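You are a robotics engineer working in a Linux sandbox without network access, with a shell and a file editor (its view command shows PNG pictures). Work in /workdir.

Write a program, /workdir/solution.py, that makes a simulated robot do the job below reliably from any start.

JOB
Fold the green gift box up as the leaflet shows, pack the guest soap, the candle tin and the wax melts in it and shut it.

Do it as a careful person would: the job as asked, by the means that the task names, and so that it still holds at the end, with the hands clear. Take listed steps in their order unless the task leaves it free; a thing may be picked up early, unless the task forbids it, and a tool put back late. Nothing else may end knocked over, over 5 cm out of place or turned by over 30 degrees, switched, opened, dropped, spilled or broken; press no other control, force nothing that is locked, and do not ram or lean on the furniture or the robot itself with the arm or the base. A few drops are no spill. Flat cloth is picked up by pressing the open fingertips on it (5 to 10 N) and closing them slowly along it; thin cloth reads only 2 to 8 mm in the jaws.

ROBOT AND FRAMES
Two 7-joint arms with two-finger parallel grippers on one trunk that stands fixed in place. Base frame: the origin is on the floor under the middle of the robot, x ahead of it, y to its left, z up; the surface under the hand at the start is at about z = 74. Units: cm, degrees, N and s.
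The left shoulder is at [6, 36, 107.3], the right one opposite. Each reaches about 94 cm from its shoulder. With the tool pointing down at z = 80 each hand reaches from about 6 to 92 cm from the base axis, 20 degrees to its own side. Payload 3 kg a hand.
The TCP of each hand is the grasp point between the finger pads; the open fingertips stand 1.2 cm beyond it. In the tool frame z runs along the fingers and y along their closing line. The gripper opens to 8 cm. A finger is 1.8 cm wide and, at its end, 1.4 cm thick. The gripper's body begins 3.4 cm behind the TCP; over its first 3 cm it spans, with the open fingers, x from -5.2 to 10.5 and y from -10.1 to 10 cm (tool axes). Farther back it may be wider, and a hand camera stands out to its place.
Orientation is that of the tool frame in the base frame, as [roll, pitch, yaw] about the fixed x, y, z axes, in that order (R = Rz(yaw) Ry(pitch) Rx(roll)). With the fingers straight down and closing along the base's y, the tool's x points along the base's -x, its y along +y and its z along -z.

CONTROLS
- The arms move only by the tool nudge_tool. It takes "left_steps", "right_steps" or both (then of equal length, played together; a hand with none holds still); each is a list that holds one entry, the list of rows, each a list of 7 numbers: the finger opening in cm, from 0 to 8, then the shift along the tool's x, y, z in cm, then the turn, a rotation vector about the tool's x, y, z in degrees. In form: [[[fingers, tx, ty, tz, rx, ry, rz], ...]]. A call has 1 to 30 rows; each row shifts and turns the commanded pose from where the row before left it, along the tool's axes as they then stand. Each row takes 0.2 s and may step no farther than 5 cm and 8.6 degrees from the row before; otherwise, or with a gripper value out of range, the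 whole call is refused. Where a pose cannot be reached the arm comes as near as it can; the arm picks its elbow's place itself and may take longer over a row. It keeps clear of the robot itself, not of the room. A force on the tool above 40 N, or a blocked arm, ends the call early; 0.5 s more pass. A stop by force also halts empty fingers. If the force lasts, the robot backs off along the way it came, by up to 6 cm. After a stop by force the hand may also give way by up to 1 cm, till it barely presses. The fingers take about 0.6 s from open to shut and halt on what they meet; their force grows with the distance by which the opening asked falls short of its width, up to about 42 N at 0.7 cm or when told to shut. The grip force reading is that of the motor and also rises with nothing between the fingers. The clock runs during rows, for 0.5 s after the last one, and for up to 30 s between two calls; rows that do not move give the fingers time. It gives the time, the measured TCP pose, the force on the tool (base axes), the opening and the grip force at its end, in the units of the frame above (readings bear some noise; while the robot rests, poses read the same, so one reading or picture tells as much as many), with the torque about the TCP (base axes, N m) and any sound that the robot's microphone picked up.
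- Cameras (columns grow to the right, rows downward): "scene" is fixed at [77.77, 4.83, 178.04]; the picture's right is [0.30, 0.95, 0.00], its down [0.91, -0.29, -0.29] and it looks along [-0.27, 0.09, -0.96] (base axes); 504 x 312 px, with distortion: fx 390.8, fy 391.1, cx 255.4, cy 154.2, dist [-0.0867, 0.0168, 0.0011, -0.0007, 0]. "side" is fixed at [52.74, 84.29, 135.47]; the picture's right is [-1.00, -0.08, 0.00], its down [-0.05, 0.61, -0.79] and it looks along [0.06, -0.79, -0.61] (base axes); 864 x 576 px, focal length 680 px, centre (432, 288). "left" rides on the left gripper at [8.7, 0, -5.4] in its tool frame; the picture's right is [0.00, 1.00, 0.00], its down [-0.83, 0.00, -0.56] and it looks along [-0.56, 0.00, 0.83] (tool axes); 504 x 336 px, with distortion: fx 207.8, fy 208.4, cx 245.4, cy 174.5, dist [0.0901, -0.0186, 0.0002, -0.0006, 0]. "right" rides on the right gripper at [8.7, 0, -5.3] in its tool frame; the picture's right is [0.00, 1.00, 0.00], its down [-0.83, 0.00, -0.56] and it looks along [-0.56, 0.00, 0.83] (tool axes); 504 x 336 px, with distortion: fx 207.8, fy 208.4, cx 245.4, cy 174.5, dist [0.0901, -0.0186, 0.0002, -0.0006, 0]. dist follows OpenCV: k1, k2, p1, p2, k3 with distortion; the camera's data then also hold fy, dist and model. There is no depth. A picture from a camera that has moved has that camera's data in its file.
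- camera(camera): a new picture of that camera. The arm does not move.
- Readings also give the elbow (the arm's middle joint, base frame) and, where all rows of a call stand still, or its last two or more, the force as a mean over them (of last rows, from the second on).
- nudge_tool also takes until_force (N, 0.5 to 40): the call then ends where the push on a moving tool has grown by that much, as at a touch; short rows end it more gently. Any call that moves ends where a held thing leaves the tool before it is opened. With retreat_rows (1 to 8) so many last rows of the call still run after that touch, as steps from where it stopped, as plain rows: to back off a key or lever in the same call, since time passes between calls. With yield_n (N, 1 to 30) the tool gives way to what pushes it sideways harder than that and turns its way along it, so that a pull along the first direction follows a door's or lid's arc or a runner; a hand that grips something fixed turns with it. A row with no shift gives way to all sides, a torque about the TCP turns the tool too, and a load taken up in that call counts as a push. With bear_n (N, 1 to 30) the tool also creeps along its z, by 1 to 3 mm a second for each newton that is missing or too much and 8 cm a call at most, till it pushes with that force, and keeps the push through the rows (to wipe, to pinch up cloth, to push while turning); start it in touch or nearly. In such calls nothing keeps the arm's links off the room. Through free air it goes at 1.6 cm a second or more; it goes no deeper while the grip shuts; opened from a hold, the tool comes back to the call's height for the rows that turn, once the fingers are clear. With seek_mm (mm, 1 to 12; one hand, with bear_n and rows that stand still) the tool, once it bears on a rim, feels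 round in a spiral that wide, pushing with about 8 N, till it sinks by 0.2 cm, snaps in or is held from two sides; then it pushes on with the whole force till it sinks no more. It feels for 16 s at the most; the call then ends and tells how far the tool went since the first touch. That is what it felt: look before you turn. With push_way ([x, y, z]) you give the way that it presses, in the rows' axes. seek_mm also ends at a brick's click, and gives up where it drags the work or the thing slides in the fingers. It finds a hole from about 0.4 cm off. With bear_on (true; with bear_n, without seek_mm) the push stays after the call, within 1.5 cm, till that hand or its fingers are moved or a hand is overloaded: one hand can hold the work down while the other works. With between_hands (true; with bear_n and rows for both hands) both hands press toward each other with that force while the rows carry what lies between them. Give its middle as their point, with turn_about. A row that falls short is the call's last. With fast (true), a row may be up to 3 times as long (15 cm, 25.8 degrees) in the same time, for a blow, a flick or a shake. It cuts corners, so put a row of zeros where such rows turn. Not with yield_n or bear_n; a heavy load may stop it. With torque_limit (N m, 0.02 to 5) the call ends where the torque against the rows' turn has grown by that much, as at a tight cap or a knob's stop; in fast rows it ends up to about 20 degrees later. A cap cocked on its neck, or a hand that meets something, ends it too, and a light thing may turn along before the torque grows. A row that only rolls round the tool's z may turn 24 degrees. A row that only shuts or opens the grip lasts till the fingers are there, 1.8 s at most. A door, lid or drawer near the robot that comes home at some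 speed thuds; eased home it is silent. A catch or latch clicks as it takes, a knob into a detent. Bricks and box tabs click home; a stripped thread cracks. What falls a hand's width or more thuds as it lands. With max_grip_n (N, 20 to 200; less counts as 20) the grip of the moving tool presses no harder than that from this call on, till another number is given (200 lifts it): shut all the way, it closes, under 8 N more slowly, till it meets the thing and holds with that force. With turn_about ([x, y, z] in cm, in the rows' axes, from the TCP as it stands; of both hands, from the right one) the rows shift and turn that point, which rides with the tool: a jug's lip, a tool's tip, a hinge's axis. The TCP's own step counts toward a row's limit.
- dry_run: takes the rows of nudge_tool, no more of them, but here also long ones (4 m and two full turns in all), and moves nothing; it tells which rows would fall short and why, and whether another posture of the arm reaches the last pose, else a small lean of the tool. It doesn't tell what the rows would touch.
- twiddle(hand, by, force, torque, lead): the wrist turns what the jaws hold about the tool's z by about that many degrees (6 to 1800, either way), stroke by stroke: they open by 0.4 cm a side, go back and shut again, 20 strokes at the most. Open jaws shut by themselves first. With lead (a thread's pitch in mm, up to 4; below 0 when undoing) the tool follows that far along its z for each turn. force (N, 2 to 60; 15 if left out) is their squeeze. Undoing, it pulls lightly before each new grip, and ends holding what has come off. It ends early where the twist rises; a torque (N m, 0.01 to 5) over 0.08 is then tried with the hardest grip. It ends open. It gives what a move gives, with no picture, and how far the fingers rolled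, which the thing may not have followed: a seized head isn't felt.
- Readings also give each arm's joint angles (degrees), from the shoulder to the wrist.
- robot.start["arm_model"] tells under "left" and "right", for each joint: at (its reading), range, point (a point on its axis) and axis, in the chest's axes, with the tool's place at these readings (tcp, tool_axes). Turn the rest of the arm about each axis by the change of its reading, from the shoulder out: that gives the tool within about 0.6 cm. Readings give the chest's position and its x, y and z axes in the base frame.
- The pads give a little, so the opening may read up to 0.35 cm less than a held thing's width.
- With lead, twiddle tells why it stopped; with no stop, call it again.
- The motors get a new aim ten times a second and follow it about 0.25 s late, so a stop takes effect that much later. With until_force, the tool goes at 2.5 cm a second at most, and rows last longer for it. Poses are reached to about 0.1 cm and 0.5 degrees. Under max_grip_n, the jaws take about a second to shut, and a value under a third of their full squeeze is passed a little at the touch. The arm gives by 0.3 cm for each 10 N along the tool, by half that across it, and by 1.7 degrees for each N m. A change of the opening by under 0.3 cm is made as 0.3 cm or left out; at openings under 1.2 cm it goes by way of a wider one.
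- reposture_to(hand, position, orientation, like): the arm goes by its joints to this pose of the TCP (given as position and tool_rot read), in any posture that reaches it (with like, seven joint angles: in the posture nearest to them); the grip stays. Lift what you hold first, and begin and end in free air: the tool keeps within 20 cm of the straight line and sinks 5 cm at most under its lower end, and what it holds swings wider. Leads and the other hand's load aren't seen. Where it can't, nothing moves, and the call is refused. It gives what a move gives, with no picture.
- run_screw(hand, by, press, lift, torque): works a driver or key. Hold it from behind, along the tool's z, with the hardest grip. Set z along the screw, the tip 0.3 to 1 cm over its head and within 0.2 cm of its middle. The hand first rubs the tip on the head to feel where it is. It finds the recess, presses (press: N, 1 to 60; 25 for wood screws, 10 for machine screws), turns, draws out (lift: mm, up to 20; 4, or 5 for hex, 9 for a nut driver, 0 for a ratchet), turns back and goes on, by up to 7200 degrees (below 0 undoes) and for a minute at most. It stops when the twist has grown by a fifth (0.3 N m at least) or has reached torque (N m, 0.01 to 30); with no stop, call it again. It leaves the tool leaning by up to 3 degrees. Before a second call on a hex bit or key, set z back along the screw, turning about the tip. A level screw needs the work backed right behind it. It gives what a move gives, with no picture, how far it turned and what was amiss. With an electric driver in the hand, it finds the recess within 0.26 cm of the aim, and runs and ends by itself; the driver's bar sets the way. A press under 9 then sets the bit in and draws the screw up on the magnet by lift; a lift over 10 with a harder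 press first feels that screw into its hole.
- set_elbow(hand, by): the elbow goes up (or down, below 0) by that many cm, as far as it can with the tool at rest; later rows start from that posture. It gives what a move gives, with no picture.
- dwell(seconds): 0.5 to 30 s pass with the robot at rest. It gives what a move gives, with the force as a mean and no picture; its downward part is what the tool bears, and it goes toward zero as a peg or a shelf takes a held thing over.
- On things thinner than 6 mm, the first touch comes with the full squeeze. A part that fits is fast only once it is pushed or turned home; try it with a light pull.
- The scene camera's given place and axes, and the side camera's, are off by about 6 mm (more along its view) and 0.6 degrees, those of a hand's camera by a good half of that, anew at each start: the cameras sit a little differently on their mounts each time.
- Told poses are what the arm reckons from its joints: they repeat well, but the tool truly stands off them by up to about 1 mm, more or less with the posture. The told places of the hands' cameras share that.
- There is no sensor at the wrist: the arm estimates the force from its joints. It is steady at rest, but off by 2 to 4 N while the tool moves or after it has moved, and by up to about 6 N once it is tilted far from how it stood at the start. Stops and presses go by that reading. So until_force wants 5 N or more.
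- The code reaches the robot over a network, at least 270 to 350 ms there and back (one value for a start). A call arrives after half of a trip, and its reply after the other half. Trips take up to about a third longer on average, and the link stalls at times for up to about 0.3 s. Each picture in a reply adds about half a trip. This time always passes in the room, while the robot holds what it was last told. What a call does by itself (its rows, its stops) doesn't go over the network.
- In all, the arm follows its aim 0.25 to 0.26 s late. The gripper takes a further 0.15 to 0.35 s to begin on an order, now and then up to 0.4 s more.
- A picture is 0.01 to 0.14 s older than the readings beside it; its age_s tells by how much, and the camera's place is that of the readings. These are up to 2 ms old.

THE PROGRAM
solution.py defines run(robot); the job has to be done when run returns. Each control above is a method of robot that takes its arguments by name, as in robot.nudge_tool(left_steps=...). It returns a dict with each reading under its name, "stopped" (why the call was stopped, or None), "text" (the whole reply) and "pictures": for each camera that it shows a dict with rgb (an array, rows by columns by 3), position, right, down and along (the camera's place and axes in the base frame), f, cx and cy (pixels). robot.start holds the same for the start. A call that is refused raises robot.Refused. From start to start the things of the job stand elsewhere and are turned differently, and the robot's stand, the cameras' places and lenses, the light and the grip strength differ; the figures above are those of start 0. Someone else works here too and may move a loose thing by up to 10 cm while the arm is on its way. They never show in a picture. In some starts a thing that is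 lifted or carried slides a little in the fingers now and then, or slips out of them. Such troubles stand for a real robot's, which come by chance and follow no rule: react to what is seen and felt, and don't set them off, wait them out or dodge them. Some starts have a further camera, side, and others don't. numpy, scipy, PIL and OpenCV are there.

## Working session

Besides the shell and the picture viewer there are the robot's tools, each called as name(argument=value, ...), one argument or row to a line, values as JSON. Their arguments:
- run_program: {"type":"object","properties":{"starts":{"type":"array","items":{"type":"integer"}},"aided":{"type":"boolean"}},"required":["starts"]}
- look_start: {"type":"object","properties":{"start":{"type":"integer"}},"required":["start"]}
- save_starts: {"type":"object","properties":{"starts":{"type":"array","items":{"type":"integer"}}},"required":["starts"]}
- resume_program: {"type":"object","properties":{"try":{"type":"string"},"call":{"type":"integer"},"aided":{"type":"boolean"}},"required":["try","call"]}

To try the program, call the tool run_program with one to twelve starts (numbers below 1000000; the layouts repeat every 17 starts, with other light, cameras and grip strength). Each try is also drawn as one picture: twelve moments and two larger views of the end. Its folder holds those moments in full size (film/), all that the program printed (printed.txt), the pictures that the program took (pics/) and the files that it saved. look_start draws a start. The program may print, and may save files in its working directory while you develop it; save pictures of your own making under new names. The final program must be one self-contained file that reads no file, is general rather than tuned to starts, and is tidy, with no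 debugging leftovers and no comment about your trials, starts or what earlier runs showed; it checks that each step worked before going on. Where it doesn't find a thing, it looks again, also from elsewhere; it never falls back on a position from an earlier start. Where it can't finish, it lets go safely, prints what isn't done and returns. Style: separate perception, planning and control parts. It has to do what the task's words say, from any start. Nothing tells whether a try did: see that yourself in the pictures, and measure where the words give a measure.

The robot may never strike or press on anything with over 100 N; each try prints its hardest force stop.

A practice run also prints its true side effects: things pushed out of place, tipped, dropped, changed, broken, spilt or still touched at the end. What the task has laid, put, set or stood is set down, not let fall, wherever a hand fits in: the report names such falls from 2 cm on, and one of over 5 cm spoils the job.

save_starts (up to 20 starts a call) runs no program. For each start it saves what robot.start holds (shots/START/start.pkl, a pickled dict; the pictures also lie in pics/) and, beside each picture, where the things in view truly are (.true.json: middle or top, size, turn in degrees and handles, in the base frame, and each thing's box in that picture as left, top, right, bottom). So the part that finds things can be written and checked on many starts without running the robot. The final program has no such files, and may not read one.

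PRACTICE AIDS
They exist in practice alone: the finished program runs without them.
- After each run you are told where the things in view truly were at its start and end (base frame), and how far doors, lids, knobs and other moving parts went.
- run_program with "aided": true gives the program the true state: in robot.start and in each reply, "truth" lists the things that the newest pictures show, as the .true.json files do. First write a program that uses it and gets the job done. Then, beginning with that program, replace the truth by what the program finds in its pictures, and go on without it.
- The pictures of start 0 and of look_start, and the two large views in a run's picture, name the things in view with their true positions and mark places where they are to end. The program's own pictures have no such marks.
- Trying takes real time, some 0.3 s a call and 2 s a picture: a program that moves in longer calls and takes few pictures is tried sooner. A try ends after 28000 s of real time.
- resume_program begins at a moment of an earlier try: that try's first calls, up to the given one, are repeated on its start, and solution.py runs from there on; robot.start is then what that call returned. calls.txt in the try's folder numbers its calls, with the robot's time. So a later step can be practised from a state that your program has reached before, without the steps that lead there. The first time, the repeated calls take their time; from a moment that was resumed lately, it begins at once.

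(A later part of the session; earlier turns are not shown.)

```bash
cd /workdir && ls && cat src/0_head.py && cat src/1_perception.py
```

```text
__pycache__
brief.sh
build.sh
dev
geo0.py
grid.py
last.sh
ortho.py
pics
runs
shots
solution.py
src
start0
v
"""Fold the green gift box, pack the soap, the tin and the wax melts in it and shut it.

Lengths are in cm, angles in degrees, forces in N. The box's frame has its origin on the table under
the middle of the floor panel, u across the blank (away from the robot), v toward the lid, z up.
"""
import math
import re
from collections import namedtuple

import cv2
import numpy as np
from scipy import ndimage
from scipy.optimize import least_squares
from scipy.spatial.transform import Rotation

# ---------------------------------------------------------------------------------------------
# Geometry
# ---------------------------------------------------------------------------------------------

U, V, UP = np.eye(3)
DOWN = -UP
HANDS = {'left': 1, 'right': -1}  # the side of the box, along v, on which each hand works
TIP = 1.2                         # fingertips beyond the TCP
HALF_FINGER = 0.9                 # half a finger's width
FINGER = 1.35                     # a fingertip's thickness
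OPEN = 8.0
TABLE = 74.0

Pose = namedtuple('Pose', 'p R grip')


def sin(deg):
    return math.sin(math.radians(deg))


def cos(deg):
    return math.cos(math.radians(deg))


def wrapped(angle, period=360):
    return (angle + period / 2) % period - period / 2


def unit(v):
    v = np.asarray(v, float)
    return v / np.linalg.norm(v, axis=-1, keepdims=True)


def turn(axis, deg):
    return cv2.Rodrigues(unit(axis) * math.radians(deg))[0]


def tool_axes(z, x):
    """Orientation with the fingers along z and the camera toward x."""
    z = unit(z)
    x = unit(np.asarray(x, float) - z * np.dot(x, z))
    return np.stack([x, np.cross(z, x), z], axis=1)


def lengthwise(lean=0.0):
    """Jaws closing along v, camera toward the robot, fingers leaning toward +v."""
    return tool_axes([0, sin(lean), -cos(lean)], -U)


def crosswise(hand, lean=0.0):
    """Jaws closing along u, wrist and camera leaning out to the hand's own side."""
    side = HANDS[hand]
    return tool_axes([0, -side * sin(lean), -cos(lean)], side * V)


def shifted(pose, by):
    return pose._replace(p=pose.p + by)


class Frame:
    """A level frame on the table."""

    def __init__(self, x, y, yaw):
        self.origin = np.array([x, y, TABLE], float)
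        self.yaw = float(yaw)
        self.R = turn(UP, yaw)

    def point(self, local):
        return self.origin + np.asarray(local, float) @ self.R.T

    def way(self, local):
        return np.asarray(local, float) @ self.R.T

    def local(self, point):
        return (np.asarray(point, float) - self.origin) @ self.R

    def offset(self, u, v, yaw=0.0):
        return Frame(*self.point((u, v, 0))[:2], self.yaw + yaw)

    def distance(self, other):
        return np.linalg.norm(other.origin - self.origin)

    def pose(self, at, axes, grip, tool_point=(0, 0, TIP)):
        """The pose that puts a point of the tool at a point of this frame."""
        R = self.R @ axes
        return Pose(self.point(at) - R @ np.asarray(tool_point, float), R, grip)


# ---------------------------------------------------------------------------------------------
# The things of the job
# ---------------------------------------------------------------------------------------------

CARD = 0.3
SIDE_HINGE, END_HINGE, WALL = 8.15, 8.65, 5.0
EAR_HINGE = 8.33
LID, FLAP = 16.31, 4.14
FLAP_HINGE = END_HINGE + WALL + LID
WING_HINGE, WING, WING_MIDDLE = 7.71, 4.19, 23.3

Panel = namedtuple('Panel', 'parent hinge outward corners')


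def blank_panels():
    """The convex panels of the flat blank, parents first, each with the hinge that it turns on."""

    def strip(inner, half_inner, outer, half_outer):
        return [(-half_inner, inner), (half_inner, inner), (half_outer, outer), (-half_outer, outer)]

    panels = {
        'floor': (None, (0, 0), V, strip(-END_HINGE, SIDE_HINGE, END_HINGE, SIDE_HINGE)),
        'front wall': ('floor', (0, -END_HINGE), -V, strip(-END_HINGE, SIDE_HINGE, -13.65, SIDE_HINGE)),
        'wall top': ('front wall', (0, -13.65), -V, strip(-13.65, 7.85, -14.31, 7.85)),
        'inner wall': ('wall top', (0, -14.31), -V, strip(-14.31, 7.85, -19.25, 7.6)),
        'back wall': ('floor', (0, END_HINGE), V, strip(END_HINGE, SIDE_HINGE, 13.65, SIDE_HINGE)),
        'lid': ('back wall', (0, 13.65), V, strip(13.65, WING_HINGE, FLAP_HINGE, WING_HINGE)),
        'flap': ('lid', (0, FLAP_HINGE), V, strip(FLAP_HINGE, 7.15, FLAP_HINGE + FLAP, 6.0))}
    for name, side in SIDES.items():
        def mirrored(*corners):
            return [(side * u, v) for u, v in corners]
        panels[name + ' side'] = ('floor', (side * SIDE_HINGE, 0), side * U, mirrored(
            (SIDE_HINGE, -EAR_HINGE), (13.15, -EAR_HINGE), (13.15, EAR_HINGE), (SIDE_HINGE, EAR_HINGE)))
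        for ear, tip in ((' front ear', -14.25), (' back ear', 14.0)):
            end = np.sign(tip)
            panels[name + ear] = (name + ' side', (0, end * EAR_HINGE), end * V, mirrored(
                (8.45, end * EAR_HINGE), (13.0, end * EAR_HINGE), (13.0, tip - 2 * end), (12.0, tip), (8.45, tip)))
        panels[name + ' wing'] = ('lid', (side * WING_HINGE, 0), side * U, mirrored(
            (WING_HINGE, 14.3), (9.3, 14.9), (10.8, 16.5), (11.9, 19.0), (11.9, 27.7), (WING_HINGE, 29.3)))
    return {name: Panel(parent, np.r_[hinge, 0.0], outward, np.c_[corners, np.zeros(len(corners))])
            for name, (parent, hinge, outward, corners) in panels.items()}


SIDES = {'far': 1, 'near': -1}
PANELS = blank_panels()


def both(panel):
    return [side + ' ' + panel for side in SIDES]


LOCKED_BY_TABS = ['front wall', 'wall top', 'inner wall', *both('side'), *both('front ear')]


class Box(Frame):
    """Where the box lies, and the angle of each hinge that has been creased (0 flat, 90 square)."""

    def __init__(self, x, y, yaw, angles=(), locked=False):
        super().__init__(x, y, yaw)
        self.angles, self.locked = dict(angles), locked

    def __getitem__(self, hinge):
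        return 89.5 if self.locked and hinge in LOCKED_BY_TABS else self.angles.get(hinge, 0.0)

    def folded(self, angles):
        return Box(*self.origin[:2], self.yaw, {**self.angles, **angles}, self.locked)

    def at(self, x, y, yaw):
        return Box(x, y, yaw, self.angles, self.locked)

    def with_tabs_in(self):
        free = {hinge: angle for hinge, angle in self.angles.items() if hinge not in LOCKED_BY_TABS}
        return Box(*self.origin[:2], self.yaw, free, True)

    def placements(self):
        """For each panel, the turn and the shift from the flat blank into the base frame."""
        placed = {None: (self.R, self.origin + CARD / 2 * UP)}
        for name, panel in PANELS.items():
            R, t = placed[panel.parent]
            fold = turn(np.cross(panel.outward, UP), self[name])
            placed[name] = (R @ fold, t + R @ (panel.hinge - fold @ panel.hinge))
        return [placed[name] for name in PANELS]


GOAL = 6.8  # half the square within the box that the wings and the flap leave free

Kind = namedtuple('Kind', 'length width height round')
ITEMS = {'guest soap': Kind(7.0, 4.6, 2.2, False),
         'wax melts': Kind(5.6, 3.8, 2.0, False),
         'candle tin': Kind(5.2, 5.2, 2.2, True)}

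LEAFLET_WIDTH, LEAFLET_DEPTH, LEAFLET_HEIGHT, LEAFLET_LEAN = 42.0, 19.3, 26.5, 27.0


def rim_of(kind, margin=0.0):
    """Points round an item's foot, in its own frame."""
    angles = np.radians(np.arange(0, 360, 22.5))
    ring = np.c_[np.cos(angles), np.sin(angles), 0 * angles]
    if not kind.round:
        ring /= abs(ring).max(axis=1, keepdims=True)
    return ring * [kind.length / 2 + margin, kind.width / 2 + margin, 0]


# ---------------------------------------------------------------------------------------------
# Perception: pictures
# ---------------------------------------------------------------------------------------------

class Picture:
    """A camera's picture, balanced so that the table is grey, with the camera's geometry."""

    def __init__(self, camera, data, mount=np.zeros(6)):
        self.camera, self.data = camera, data
        self.remount(mount)
        rgb = cv2.GaussianBlur(np.asarray(data['rgb'], np.float32), (0, 0), 0.8)
        if camera in HANDS:
            rgb = rgb[:int(0.72 * len(rgb))]  # the fingers fill the rest
        light = rgb.sum(axis=2)
        rgb *= 180 / np.median(rgb[light >= np.percentile(light, 70)], axis=0)
        r, g, b = cv2.split(np.log(rgb + 8))
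        self.red, self.yellow = r - g, g - b
        self.green = np.clip((g - r - 0.05) / 0.12, 0, 1)
        self.contrast = rgb[..., 1] - 1.3 * rgb[..., 0]

    def remount(self, mount):
        """Correct the camera's given place by a shift and a turn, both in its own axes."""
        axes = np.array([self.data['right'], self.data['down'], self.data['along']], float)
        self.position = np.array(self.data['position']) + mount[:3] @ axes
        self.axes = cv2.Rodrigues(np.radians(mount[3:]))[0] @ axes

    def project(self, points):
        data = self.data
        x, y, z = np.moveaxis((points - self.position) @ self.axes.T, -1, 0)
        z = np.maximum(z, np.hypot(x, y) / 2 + 1e-6)
        x, y = x / z, y / z
        k1, k2, p1, p2, k3 = data.get('dist', np.zeros(5))
        r2 = x * x + y * y
        gain = 1 + r2 * (k1 + r2 * (k2 + r2 * k3))
        x, y = x * gain + 2 * p1 * x * y + p2 * (r2 + 2 * x * x), y * gain + p1 * (r2 + 2 * y * y) + 2 * p2 * x * y
        return np.stack([data['cx'] + data['f'] * x, data['cy'] + data.get('fy', data['f']) * y], axis=-1) - 0.5

    def read(self, layer, points):
        """A layer's values at a table of points; nan where they are out of view."""
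        pixels = self.project(points).astype(np.float32)
        return cv2.remap(layer, pixels, None, cv2.INTER_LINEAR, borderValue=math.nan)


def level_grid(xs, ys, z):
    return np.stack(np.broadcast_arrays(xs[:, None], ys[None, :], z), axis=-1)


def search(template, pictures, around, span, turns, step):
    """The frame near another at which a template of green and plain points fits the pictures best."""
    shifts = level_grid(*[np.arange(-span, span + step / 2, step)] * 2, 0.0).reshape(-1, 1, 3)
    best = (-math.inf, around)
    for by in turns:
        frame, score = Frame(*around.origin[:2], around.yaw + by), 0
        for picture in pictures:
            green, plain = template(frame, picture)
            score += (np.nansum(picture.read(picture.green, green + shifts), axis=1)
                      - np.nansum(picture.read(picture.green, plain + shifts), axis=1))
        top = np.argmax(score)
        if score[top] > best[0]:
            best = (score[top], Frame(*(frame.origin + shifts[top, 0])[:2], frame.yaw))
    return best


# ---------------------------------------------------------------------------------------------
# Perception: the box
# ---------------------------------------------------------------------------------------------

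class Outline:
    """Points along the rims of the box's panels, and which of them a camera sees as green edges."""

    def __init__(self, spacing):
        self.bounds, rims = [], []
        for index, panel in enumerate(PANELS.values()):
            sides = np.roll(panel.corners, -1, axis=0) - panel.corners
            normals = unit(np.cross(sides, UP))
            normals *= np.sign(normals[0] @ (panel.corners[0] - panel.corners.mean(axis=0)))
            self.bounds.append((normals, np.sum(normals * panel.corners, axis=1)))
            for corner, side, normal in zip(panel.corners, sides, normals):
                count = round(np.linalg.norm(side) / spacing)
                rims += [(index, corner + side * (k + 0.5) / count, normal) for k in range(count)]
        self.panel, self.point, self.normal = map(np.array, zip(*rims))
        beyond = self.point + 0.1 * self.normal
        self.cut = ~np.any([np.all(beyond @ normals.T < limits, axis=1) for normals, limits in self.bounds], axis=0)

    def depth(self, placements, eye, points):
        """How far before each point the line of sight meets the box; -inf where it misses."""
        nearest = np.full(len(points), -np.inf)
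        for (R, t), (normals, limits) in zip(placements, self.bounds):
            start, sight = (eye - t) @ R, (points - eye) @ R
            part = (math.copysign(CARD / 2, start[2]) - start[2]) / (sight[:, 2] + 1e-9)
            hit = (part > 0) & np.all((start + part[:, None] * sight) @ normals.T < limits + 0.05, axis=1)
            nearest[hit] = np.maximum(nearest, (1 - part) * np.linalg.norm(sight, axis=1))[hit]
        return nearest

    @staticmethod
    def placed(placements, panel, points):
        R, t = map(np.array, zip(*placements))
        return np.einsum('nij,nj->ni', R[panel], points) + t[panel]

    def edges(self, box, picture):
        """Edges in sight: their panels, places on the blank, places in the room and ways out."""
        placements, eye = box.placements(), picture.position
        R = np.array([R for R, _ in placements])[self.panel]
        face, normal = R[:, :, 2], np.einsum('nij,nj->ni', R, self.normal)
        sight = unit(self.placed(placements, self.panel, self.point) - eye)
        facing = -np.sum(face * sight, axis=1)
        flat = self.point + np.outer(np.sign(facing), CARD / 2 * UP)
        points = self.placed(placements, self.panel, flat)
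        out = unit(np.cross(np.cross(face, normal), sight))
        out *= np.sign(np.sum(out * normal, axis=1))[:, None]
        inside, outside = np.split(self.depth(placements, eye, np.r_[points - 0.2 * out, points + 0.5 * out]), 2)
        bare = self.cut & (np.sum(normal * sight, axis=1) < -0.5) & (outside < 0)
        seen = (inside > -np.inf) & (inside < 1) & (abs(facing) > 0.1) & (bare | (outside == -np.inf))
        return self.panel[seen], flat[seen], points[seen], out[seen]


FINE, COARSE = Outline(0.7), Outline(2.0)


def edge_offsets(picture, points, out, reach):
    """How far from each point the green ends: nan out of view, inf where it doesn't within reach."""
    step = 0.08
    along = step * np.arange(-round(reach / step) - 3, round(reach / step) + 4)
    line = points[:, None] + along[:, None] * out[:, None]
    contrast, green = picture.read(picture.contrast, line), picture.read(picture.green, line)
    drop = (contrast[:, :-2] - contrast[:, 2:])[:, 2:-2] * (green[:, :-6] > 0.5)
    drop *= 1 - 0.4 * (along[3:-3] / reach) ** 2
    peak = np.argmax(np.nan_to_num(drop), axis=1)
    near = abs(np.arange(drop.shape[1]) - peak[:, None]) <= 2
    weights = near * np.maximum(drop - 0.5 * drop.max(axis=1, keepdims=True), 1e-6)
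    offsets = weights @ along[3:-3] / weights.sum(axis=1)
    found = (drop.max(axis=1) > 7) & (peak > 0) & (peak < drop.shape[1] - 1)
    return np.where(np.isnan(contrast).any(axis=1), np.nan, np.where(found, offsets, np.inf))


def agreement(box, pictures, reach=0.4):
    """For each edge point in view, from 1 where the picture bears it out to 0 where it doesn't."""
    offsets = np.concatenate([edge_offsets(p, *FINE.edges(box, p)[2:], reach) for p in pictures])
    return 1 / (1 + (offsets[~np.isnan(offsets)] / reach) ** 2)


def best_borne_out(boxes, pictures):
    return max(boxes, key=lambda box: np.sum(agreement(box, pictures) - 0.35))


def find_box(box, pictures, span, turns, step):
    """The box, folded as it is, wherever it best fits the pictures."""

    def template(frame, picture):
        _, _, points, out = COARSE.edges(box.at(*frame.origin[:2], frame.yaw), picture)
        return points - step * out, points + step * out

    _, frame = search(template, pictures, box, span, turns, step)
    return box.at(*frame.origin[:2], frame.yaw)


def scan_hinge(box, pictures, hinge):
    """The box with one hinge at whichever angle the pictures bear out best."""
    hinges = ['wall top', 'inner wall'] if hinge == 'inner wall' else [hinge]
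    return best_borne_out([box.folded(dict.fromkeys(hinges, angle)) for angle in range(0, 105, 4)], pictures)


def fit_box(box, pictures, reaches, mounts=None):
    """Fit the box's place and hinges to the green edges; given mounts, fit the cameras' too."""
    hinges, cameras = list(box.angles), list(mounts or ())
    guess = np.concatenate([box.origin[:2], [box.yaw], list(box.angles.values()), *(mounts[c] for c in cameras)])
    doubt = np.concatenate([[9, 9, 30], np.full(len(hinges), 4), np.full(6 * len(cameras), 0.15)])

    def unpack(values):
        for camera, mount in zip(cameras, values[3 + len(hinges):].reshape(-1, 6)):
            mounts[camera] = mount
            for picture in pictures:
                if picture.camera == camera:
                    picture.remount(mount)
        return box.at(*values[:3]).folded(dict(zip(hinges, values[3:])))

    def misses(values):
        placements = unpack(values).placements()
        return np.concatenate([(values - guess) / doubt] + [
            np.sum((picture.project(FINE.placed(placements, panel, flat)) - target) * across, axis=1)
            for picture, panel, flat, target, across in matches])

    values = guess
    for reach in reaches:
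        box, matches = unpack(values), []
        for picture in pictures:
            panel, flat, points, out = FINE.edges(box, picture)
            offsets = edge_offsets(picture, points, out, reach)
            found = np.isfinite(offsets)
            panel, flat, points, out = panel[found], flat[found], points[found], out[found]
            target = picture.project(points + offsets[found, None] * out)
            across = unit(picture.project(points + 0.1 * out) - picture.project(points))
            matches.append((picture, panel, flat, target, across))
        values = least_squares(misses, values, loss='soft_l1', f_scale=2 * reach, x_scale=doubt, max_nfev=6).x
    return unpack(values)


def follow_box(box, pictures, outcome):
    """The box after a step that was meant to bring some of its hinges to these angles."""
    options = []
    for guess in [box.folded(outcome), box] if outcome else [box]:
        guess = fit_box(find_box(guess, pictures, 12, range(-20, 21, 5), 1.5), pictures, (1.5, 0.8))
        for hinge in outcome:
            if hinge != 'wall top':
                guess = scan_hinge(guess, pictures, hinge)
        options.append(fit_box(guess, pictures, (0.6, 0.3)))
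    return best_borne_out(options, pictures)


# ---------------------------------------------------------------------------------------------
# Perception: the table, the leaflet and the items
# ---------------------------------------------------------------------------------------------

def find_table_edge(pictures, box):
    """The x of the table's near edge, where the yellower floor begins; None if it doesn't show."""
    xs = np.arange(box.origin[0] - 40, box.origin[0], 0.5)
    grid, steps = level_grid(xs, np.arange(-40.0, 50), TABLE), 0
    for picture in pictures:
        yellow = np.where(picture.read(picture.green, grid) > 0, np.nan, picture.read(picture.yellow, grid))
        steps += np.nansum(np.clip(yellow[:-3] - yellow[3:] - 0.02, 0, 0.06) * (yellow[3:] < 0.06), axis=1)
    return xs[np.argmax(steps)] + 0.75 if steps.max() > 0.8 else None


def find_leaflet(pictures, box):
    """The middle of the leaflet's lower edge, u pointing behind it; None if it doesn't show."""
    drawings = [(v, up, 1.3) for v in (-15, -5, 5, 15) for up in (14.3, 23)] + [(v, 5, 2.4) for v in (-10, 10)]
    patch = [(across, up) for across in (-1, 0, 1) for up in (-1, 0, 1)]
    green = [(v + a * size, up + b * size) for v, up, size in drawings for a, b in patch]
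    plain = [(v + 5 * a, up + 4.4 * b) for v, up, _ in drawings for a, b in patch if a or b]
    sheet = np.array([V, U * sin(LEAFLET_LEAN) + UP * cos(LEAFLET_LEAN)])

    def template(frame, _):
        return frame.point(green @ sheet), frame.point(plain @ sheet)

    _, frame = search(template, pictures, Frame(box.origin[0] + 30, box.origin[1] + 10, 0), 27, range(-40, 41, 5), 1.5)
    score, frame = search(template, pictures, frame, 2, range(-5, 6), 0.5)
    return frame if score > 25 else None


Sighting = namedtuple('Sighting', 'misfit name frame')


def find_items(picture, around, span, known=()):
    """The items that a picture shows whole within a square, but for those known as (name, frame)."""
    scale = 5
    xs, ys = (middle + np.arange(-span, span, 1 / scale) for middle in around[:2])
    grid = level_grid(xs, ys, TABLE + 1.1)
    red, yellow = picture.read(picture.red, grid), picture.read(picture.yellow, grid)
    warmth = np.where(red < -0.08, -0.1, red + yellow)
    coarse = np.clip(np.nan_to_num(warmth[::scale, ::scale]) * 500 + 50, 35, 255).astype(np.uint8)
    table = (cv2.resize(cv2.medianBlur(coarse, 15), warmth.shape[::-1]) - 50.0) / 500
    others = np.zeros_like(picture.red)
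    for name, frame in known:
        foot = frame.point(rim_of(ITEMS[name], 0.2))
        hull = cv2.convexHull(np.int32(picture.project(np.r_[foot, foot + (ITEMS[name].height + CARD) * UP])))
        cv2.fillConvexPoly(others, hull, 1)
    mask = ndimage.binary_fill_holes((warmth - table > 0.05) & (picture.read(others, grid) == 0))
    mask = cv2.morphologyEx(np.uint8(mask), cv2.MORPH_OPEN, cv2.getStructuringElement(cv2.MORPH_ELLIPSE, (9, 9)))
    labels, count = ndimage.label(mask)
    unseen = ndimage.binary_dilation(np.isnan(red), iterations=2, border_value=1)
    sightings = []
    for label in range(1, count + 1):
        blob = labels == label
        if 15 < blob.sum() / scale ** 2 < 65 and not unseen[blob].any() and np.mean(red[blob]) > 0.025:
            names = ['wax melts'] if np.median(red[blob]) > 0.3 else ['guest soap', 'candle tin']
            sightings.append(min(fit_item(name, grid[blob], picture.position) for name in names))
    return sorted(sighting for sighting in sightings if sighting.misfit < 0.7)


def fit_item(name, points, eye):
    """How the item would have to lie to cover these points as seen from eye."""
    kind, middle = ITEMS[name], points.mean(axis=0)
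    smear = kind.height * (middle - eye) / (eye[2] - middle[2])
    angles = np.radians(np.arange(0, 180, 2))
    ways = np.stack([np.cos(angles), np.sin(angles), 0 * angles])
    widths = np.ptp(points @ ways, axis=0) - abs(smear @ ways)
    apart = angles[:, None] - angles
    errors = widths - (kind.length * abs(np.cos(apart)) + kind.width * abs(np.sin(apart)))
    if kind.round:
        errors = widths[None] - kind.width
    misfits = np.std(errors, axis=1) + abs(np.mean(errors, axis=1) - 0.2) / 2
    return Sighting(misfits.min(), name, Frame(*middle[:2], np.degrees(angles[np.argmin(misfits)])))


def lies_in_box(picture, name, frame):
    """Whether something of the item's colour covers the green floor there."""
    top = frame.point(np.array([rim_of(ITEMS[name], -inset) for inset in (0.8, 1.5)]) + (ITEMS[name].height + CARD) * UP)
    red = picture.read(picture.red, top)
    return np.mean(red > (0.1 if name == 'wax melts' else -0.1)) > 0.6
```

```bash
cd /workdir && cat src/3_planning.py && cat src/4_arms.py
```

```text
# ---------------------------------------------------------------------------------------------
# Planning
# ---------------------------------------------------------------------------------------------

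Block = namedtuple('Block', 'frame half_u half_v height')

GRASP_HEIGHT = 0.9
WRIST_RANGE = (-65, 195)
PACKING = {'guest soap': (2.1, 3.0, 90), 'wax melts': (-3.7, 2.3, 0), 'candle tin': (0, -3.8, 90)}


class Scene:
    """What is known of the table and the things on it."""

    def __init__(self):
        self.table_edge = self.leaflet = self.box = None
        self.items, self.packed = {}, set()

    def obstacles(self, but):
        """Everything that the right hand must miss when it handles an item."""
        box, wall = self.box, WALL + CARD
        blocks = [Block(self.leaflet.offset(LEAFLET_DEPTH / 2, 0), LEAFLET_DEPTH / 2, LEAFLET_WIDTH / 2, LEAFLET_HEIGHT)]
        for name, frame in self.items.items():
            if name != but:
                kind = ITEMS[name]
                turns = (0, 45) if kind.round else (0,)
                shrink = 0.85 if kind.round else 1
                blocks += [Block(frame.offset(0, 0, by), shrink * kind.length / 2, shrink * kind.width / 2,
                                 kind.height + CARD) for by in turns]
        if box.angles:
            blocks += [Block(box.offset(side * SIDE_HINGE, 0), CARD / 2, END_HINGE, wall) for side in (-1, 1)]
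            blocks += [Block(box.offset(0, side * EAR_HINGE), SIDE_HINGE, 0.45, wall) for side in (-1, 1)]
            blocks.append(Block(box.offset(0, 22), SIDE_HINGE, 7, 16))
        return blocks

    def in_box(self, name):
        return bool(np.all(abs(self.box.local(self.items[name].point(rim_of(ITEMS[name])))[..., :2]) < GOAL + 0.6))


def gap(points, blocks):
    """How near the points, taken along their last axis but one, come to any of the blocks."""
    gaps = []
    for frame, half_u, half_v, height in blocks:
        beyond = abs(frame.local(points)) - [half_u, half_v, height]
        gaps.append(np.linalg.norm(np.maximum(beyond, 0), axis=-1) + np.minimum(beyond.max(axis=-1), 0))
    return np.min(gaps, axis=(0, -1))


class Grasp(namedtuple('Grasp', 'spot axes opening')):
    """A hold on an item from above: the jaws close across the spot's u."""

    def pose(self, z, grip):
        return self.spot.pose((0, 0, z), self.axes, grip)

    def hand_points(self, z=GRASP_HEIGHT):
        """Points on the fingers, the gripper's body and its camera."""
        pad = self.opening / 2
        points = [(x, side * y, TIP) for side in (-1, 1) for x in (-0.9, 0, 0.9) for y in (pad, pad + FINGER + 0.1)]
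        points += [(x, y, -5) for x in (-4, 4) for y in (-11.5, -6, 6, 11.5)] + [(12, 0, -6), (-6.5, 0, -6)]
        pose = self.pose(z, self.opening)
        return pose.p + np.array(points) @ pose.R.T


def work_place(scene):
    """Where the blank leaves room for the hands before the leaflet and lies well on the table."""
    hands = np.array([(24, -15, 0), (24, 15, 0), (21, 36, 0)])
    for x in np.arange(max(scene.table_edge + 16, 49), scene.table_edge + 11, -0.5):
        place = Frame(x, 6, -2)
        if np.all(scene.leaflet.local(place.point(hands))[:, 0] < 0):
            break
    return place


def lane(box, place):
    """The ground that the blank sweeps on its way to the work place, and the fingers there."""
    blocks = [Block(place.offset(0, 7), 16, 30, 9)]
    for part in np.linspace(0, 1, 8):
        x, y, _ = box.origin + part * (place.origin - box.origin)
        blocks.append(Block(Frame(x, y, box.yaw + part * wrapped(place.yaw - box.yaw)).offset(0, 7.4), 13.2, 26.8, 9))
    return blocks


def in_the_way(scene, blocks):
    return [name for name, frame in scene.items.items() if gap(frame.point(rim_of(ITEMS[name])), blocks) < 1.5]


def lean_to_reach(frame, shoulder):
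    """How far the fingers have to point outward to reach a place."""
    return np.interp(np.linalg.norm((frame.origin - shoulder)[:2]), [76, 82, 86, 90], [0, 14, 25, 38])


def plan_grasp(scene, name, shoulder, like=90):
    """The grasp with most room round the hand, near a wrist angle, and the room that it has."""
    kind, frame, blocks = ITEMS[name], scene.items[name], scene.obstacles(name)
    lean, outward = lean_to_reach(frame, shoulder), unit((frame.origin - shoulder) * [1, 1, 0])
    options = []
    for yaw in np.arange(-180, 360, 15) if kind.round else frame.yaw + np.arange(-360, 361, 180):
        spot = Frame(*frame.origin[:2], yaw)
        way = outward @ spot.R
        for spare in (1.4, 0.9, 0.5) if WRIST_RANGE[0] <= yaw <= WRIST_RANGE[1] else ():
            grasp = Grasp(spot, turn(np.cross(way, UP), lean) @ lengthwise(), kind.width + 2 * spare)
            points = grasp.hand_points()
            room = min(gap(points, blocks), spare)
            low = max(0, TABLE + 4 - points[:, 2][12:].min()) + abs(way[1]) * sin(lean) * 4
            wide = max(0, abs(points[:, 1]).max() - abs(shoulder[1]) - 12)
            options.append((room - 0.3 * low - 0.1 * wide - 0.002 * abs(yaw - like), room, grasp))
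    _, room, grasp = max(options, key=lambda option: option[0])
    return grasp, room


def plan_parking(scene, name, grasp, keep_clear):
    """The same grasp over the nearest free spot on the right hand's side of the table."""
    spots = level_grid(np.arange(scene.table_edge + 7, 73), np.arange(-38.0, -20), TABLE).reshape(-1, 1, 3)
    shifts = spots - grasp.spot.origin
    item = grasp.spot.point(rim_of(ITEMS[name])) + shifts
    room = np.minimum(gap(item, scene.obstacles(name)) - 2, gap(grasp.hand_points() + shifts, scene.obstacles(name)))
    cost = np.linalg.norm(shifts[:, 0], axis=1) - 8 * np.minimum(room, 2.5) - 30 * np.minimum(gap(item, keep_clear), 3.5)
    return grasp._replace(spot=Frame(*spots[np.argmin(cost), 0, :2], grasp.spot.yaw))


def plan_packing(scene, name, grasp):
    """The grasp over the item's place in the box, or over the nearest with room; None without any."""
    kind, box, (u, v, square) = ITEMS[name], scene.box, PACKING[name]
    spots = np.array([u, v, 0]) + level_grid(*[np.arange(-10, 10.1, 0.4)] * 2, CARD).reshape(-1, 1, 3)
    options = []
    for by in (0, 90):
        yaws = box.yaw + square + by + np.arange(-360, 361, 180)
        yaw = min(yaws[(yaws >= WRIST_RANGE[0]) & (yaws <= WRIST_RANGE[1])], key=lambda yaw: abs(yaw - grasp.spot.yaw))
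        centred = Grasp(Frame(*box.origin[:2], yaw), grasp.axes, kind.width + 0.9)
        item = centred.spot.point(rim_of(kind)) + box.way(spots)
        room = np.min([gap(item, scene.obstacles(name)),
                       gap(centred.hand_points() + box.way(spots), scene.obstacles(name)),
                       GOAL + 0.3 - abs(box.local(item)[..., :2]).max(axis=(1, 2))], axis=0)
        merit = np.minimum(room, 0.3) - 0.01 * np.linalg.norm(spots[:, 0, :2] - [u, v], axis=1) - by / 3000
        best = np.argmax(merit)
        options.append((merit[best], room[best], centred._replace(spot=Frame(*box.point(spots[best, 0])[:2], yaw))))
    _, room, target = max(options, key=lambda option: option[0])
    return target if room > 0.1 else None


# ---------------------------------------------------------------------------------------------
# Control: the arms
# ---------------------------------------------------------------------------------------------

class Setback(Exception):
    """A step did not go as planned; the job looks again and repeats it."""


class Linkage:
    """One arm's joints: which posture suits a pose, and how far the arm gives under a load."""

    STIFFNESS = np.array([1550, 1550, 1550, 1550, 500, 300, 50.0])  # N m / rad

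    def __init__(self, start, hand):
        model = start['arm_model'][hand]
        chest, axes = np.array(start['chest position']), np.array(start['chest axes'])
        self.side, self.zero, self.range = HANDS[hand], np.array(model['at']), np.array(model['range'])
        self.range[1, 0] = 3  # one of the shoulder's two ways to each elbow place
        self.points = np.array(model['point']) @ axes + chest
        self.axes = np.array([unit(a) for a in np.array(model['axis']) @ axes])
        self.tcp = np.array(model['tcp']) @ axes + chest
        self.tool = (np.array(model['tool_axes']) @ axes).T

    def chain(self, joints):
        """The TCP, the tool's axes, and a point and the axis of each joint."""
        R, t, points, axes = np.eye(3), np.zeros(3), [], []
        for point, axis, angle in zip(self.points, self.axes, np.array(joints) - self.zero):
            points.append(R @ point + t)
            axes.append(R @ axis)
            joint = turn(axis, angle)
            t = t + R @ (point - joint @ point)
            R = R @ joint
        return R @ self.tcp + t, R @ self.tool, np.array(points), np.array(axes)

    def posture(self, pose, elbow_out):
        """Joint angles for a pose with the elbow up and swung out by an angle."""

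        def miss(joints):
            tcp, tool, points, _ = self.chain(joints)
            outward = self.side * unit(np.cross(UP, points[4] - points[0]))
            elbow = unit(np.cross(np.cross(points[4] - points[0], points[3] - points[0]), points[4] - points[0]))
            return np.r_[tcp - pose.p, 20 * (tool - pose.R).ravel(), 5 * (elbow @ outward - sin(elbow_out))]

        x, y, _ = pose.p - self.points[0]
        heading = math.degrees(math.atan2(-self.side * y, x))
        yaw = (self.side * math.degrees(math.atan2(-pose.R[1, 0], -pose.R[0, 0])) + 250) % 360 - 250
        seed = np.clip([heading - 45, 28, 45, 125, 20, 45, heading + yaw], *(self.range + [1, -1]).T)
        return least_squares(miss, seed, bounds=self.range.T, max_nfev=25).x

    def give(self, joints, wrench):
        """Shift (cm) and turn (rad) of the TCP under a force and a torque (N m)."""
        tcp, _, points, axes = self.chain(joints)
        jacobian = np.vstack([np.cross(axes, tcp - points).T / 100, axes.T])
        motion = jacobian @ (jacobian.T @ wrench / self.STIFFNESS)
        return 100 * motion[:3], motion[3:]


class Arms:
    """Moves both hands through poses of the base frame and keeps their latest readings."""

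    MAX_ROWS = 30

    def __init__(self, robot):
        self.robot = robot
        self.readings = robot.start
        self.linkage = {hand: Linkage(robot.start, hand) for hand in HANDS}
        self.aim = {hand: self.pose(hand) for hand in HANDS}
        self.clicks = 0

    def pose(self, hand):
        R = Rotation.from_euler('xyz', self.readings[hand + '_tool_rot'], degrees=True).as_matrix()
        return Pose(np.array(self.readings[hand + '_position']), R, min(OPEN, max(0.0, self.width(hand))))

    def where(self, hand, tool_point=(0, 0, TIP)):
        pose = self.pose(hand)
        return pose.p + pose.R @ np.asarray(tool_point, float)

    def force(self, hand):
        return np.array(self.readings[hand + '_contact_force'])

    def width(self, hand):
        return self.readings[hand + '_grip_width']

    def squeeze(self, hand):
        return self.readings[hand + '_grip_force']

    def loaded(self, hand, pose, loads):
        """The aim that brings the tool to a pose while it bears the loads, as (tool point, force)."""
        wrench = sum(np.r_[force, np.cross(pose.R @ np.asarray(point) / 100, force)] for point, force in loads)
        shift, twist = self.linkage[hand].give(self.readings[hand + '_joint angles'], wrench)
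        return Pose(pose.p - shift, Rotation.from_rotvec(-twist).as_matrix() @ pose.R, pose.grip)

    def move(self, ways, step=4.0, swing=7.5, **options):
        """Take each hand through its poses, at most step cm and swing degrees a row."""
        paths = {hand: self._path(self.aim[hand], way, step, swing) for hand, way in ways.items()}
        rows = max(len(path) for path in paths.values())
        paths = {hand: path + path[-1:] * (rows - len(path)) for hand, path in paths.items()}
        for first in range(0, rows, self.MAX_ROWS):
            stop = self._nudge({hand: path[first:first + self.MAX_ROWS] for hand, path in paths.items()}, options)
            if not stop:
                continue
            if 'left the tool' in stop:
                row = first + int(re.search(r'row (\d+)', stop).group(1)) - 1
                return self.move({hand: path[min(row, rows - 1):] for hand, path in paths.items()}, **options)
            if 'until_force' in options and 'as was asked' in stop:
                return True
            raise Setback(stop)
        return False

    def settle(self):
        """Bring hands that stand off their aim onto it."""
        ways = {}
        for hand, aim in self.aim.items():
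            pose = self.pose(hand)
            off = Rotation.from_matrix(pose.R @ aim.R.T).magnitude()
            astray = np.linalg.norm(pose.p - aim.p) > 0.15 or off > 0.012
            if astray and np.linalg.norm(self.force(hand)) < 5:
                ways[hand] = [aim]
                self._adopt(hand)
        if ways:
            self.move(ways)

    def reach(self, ways, **options):
        self.move(ways, **options)
        self.settle()

    def stand(self, hand, pose, elbow_out=20):
        """Go to a pose through free air and take up the arm's usual posture there."""
        self.move({hand: [pose]})
        try:
            self.readings = self.robot.reposture_to(
                hand=hand, position=pose.p.tolist(), like=self.linkage[hand].posture(pose, elbow_out).tolist(),
                orientation=Rotation.from_matrix(pose.R).as_euler('xyz', degrees=True).tolist())
        except self.robot.Refused:
            log('REFUSED')  #D
            return
        self._adopt(hand)
        if self.readings['stopped']:
            raise Setback(self.readings['stopped'])

    def lift(self, by, *hands):
        self.move({hand: [shifted(self.aim[hand], by * UP)] for hand in hands})

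    def grip(self, hand, opening, **options):
        self.move({hand: [self.aim[hand]._replace(grip=opening)] * 4}, **options)

    def bear(self, hand, force, grip=None, keep=False):
        """Press straight down with a force; with keep, go on pressing while the other hand works."""
        aim = self.aim[hand] if grip is None else self.aim[hand]._replace(grip=grip)
        options = {'bear_on': True} if keep else {}
        self.move({hand: [aim] * 6}, bear_n=force, push_way=(aim.R.T @ DOWN).tolist(), **options)

    def touch(self, hand, depth=2.5):
        """Go down until the fingers meet something; tells whether they did."""
        return self.move({hand: [shifted(self.aim[hand], depth * DOWN)]}, step=0.25, until_force=5)

    def picture(self, camera):
        return self.robot.camera(camera=camera)['pictures'][camera]

    def _adopt(self, hand):
        self.aim[hand] = self.pose(hand)._replace(grip=self.aim[hand].grip)

    @staticmethod
    def _path(start, way, step, swing):
        path = []
        for goal in way:
            twist = Rotation.from_matrix(start.R.T @ goal.R).as_rotvec()
            rows = max(1, math.ceil(np.linalg.norm(goal.p - start.p) / step),
                       math.ceil(math.degrees(np.linalg.norm(twist)) / swing))
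            for part in np.arange(1, rows + 1) / rows:
                R = start.R @ Rotation.from_rotvec(twist * part).as_matrix()
                path.append(Pose(start.p + (goal.p - start.p) * part, R, goal.grip))
            start = goal
        return path

    def _nudge(self, paths, options):
        steps = {}
        for hand, path in paths.items():
            rows = []
            for pose in path:
                last = self.aim[hand]
                twist = Rotation.from_matrix(last.R.T @ pose.R).as_rotvec(degrees=True)
                rows.append([float(pose.grip), *(last.R.T @ (pose.p - last.p)).tolist(), *twist.tolist()])
                self.aim[hand] = pose
            steps[hand + '_steps'] = [rows]
        self.readings = self.robot.nudge_tool(**steps, **options)
        self.clicks += str(self.readings.get('heard', '')).count('click')
        short = [f'{key}: {why}' for key, why in self.readings.items() if 'out of reach' in key]
        stop = self.readings['stopped'] or ', '.join(short)
        if stop or 'bear_n' in options:
            for hand in paths:
                self._adopt(hand)
        return stop
```

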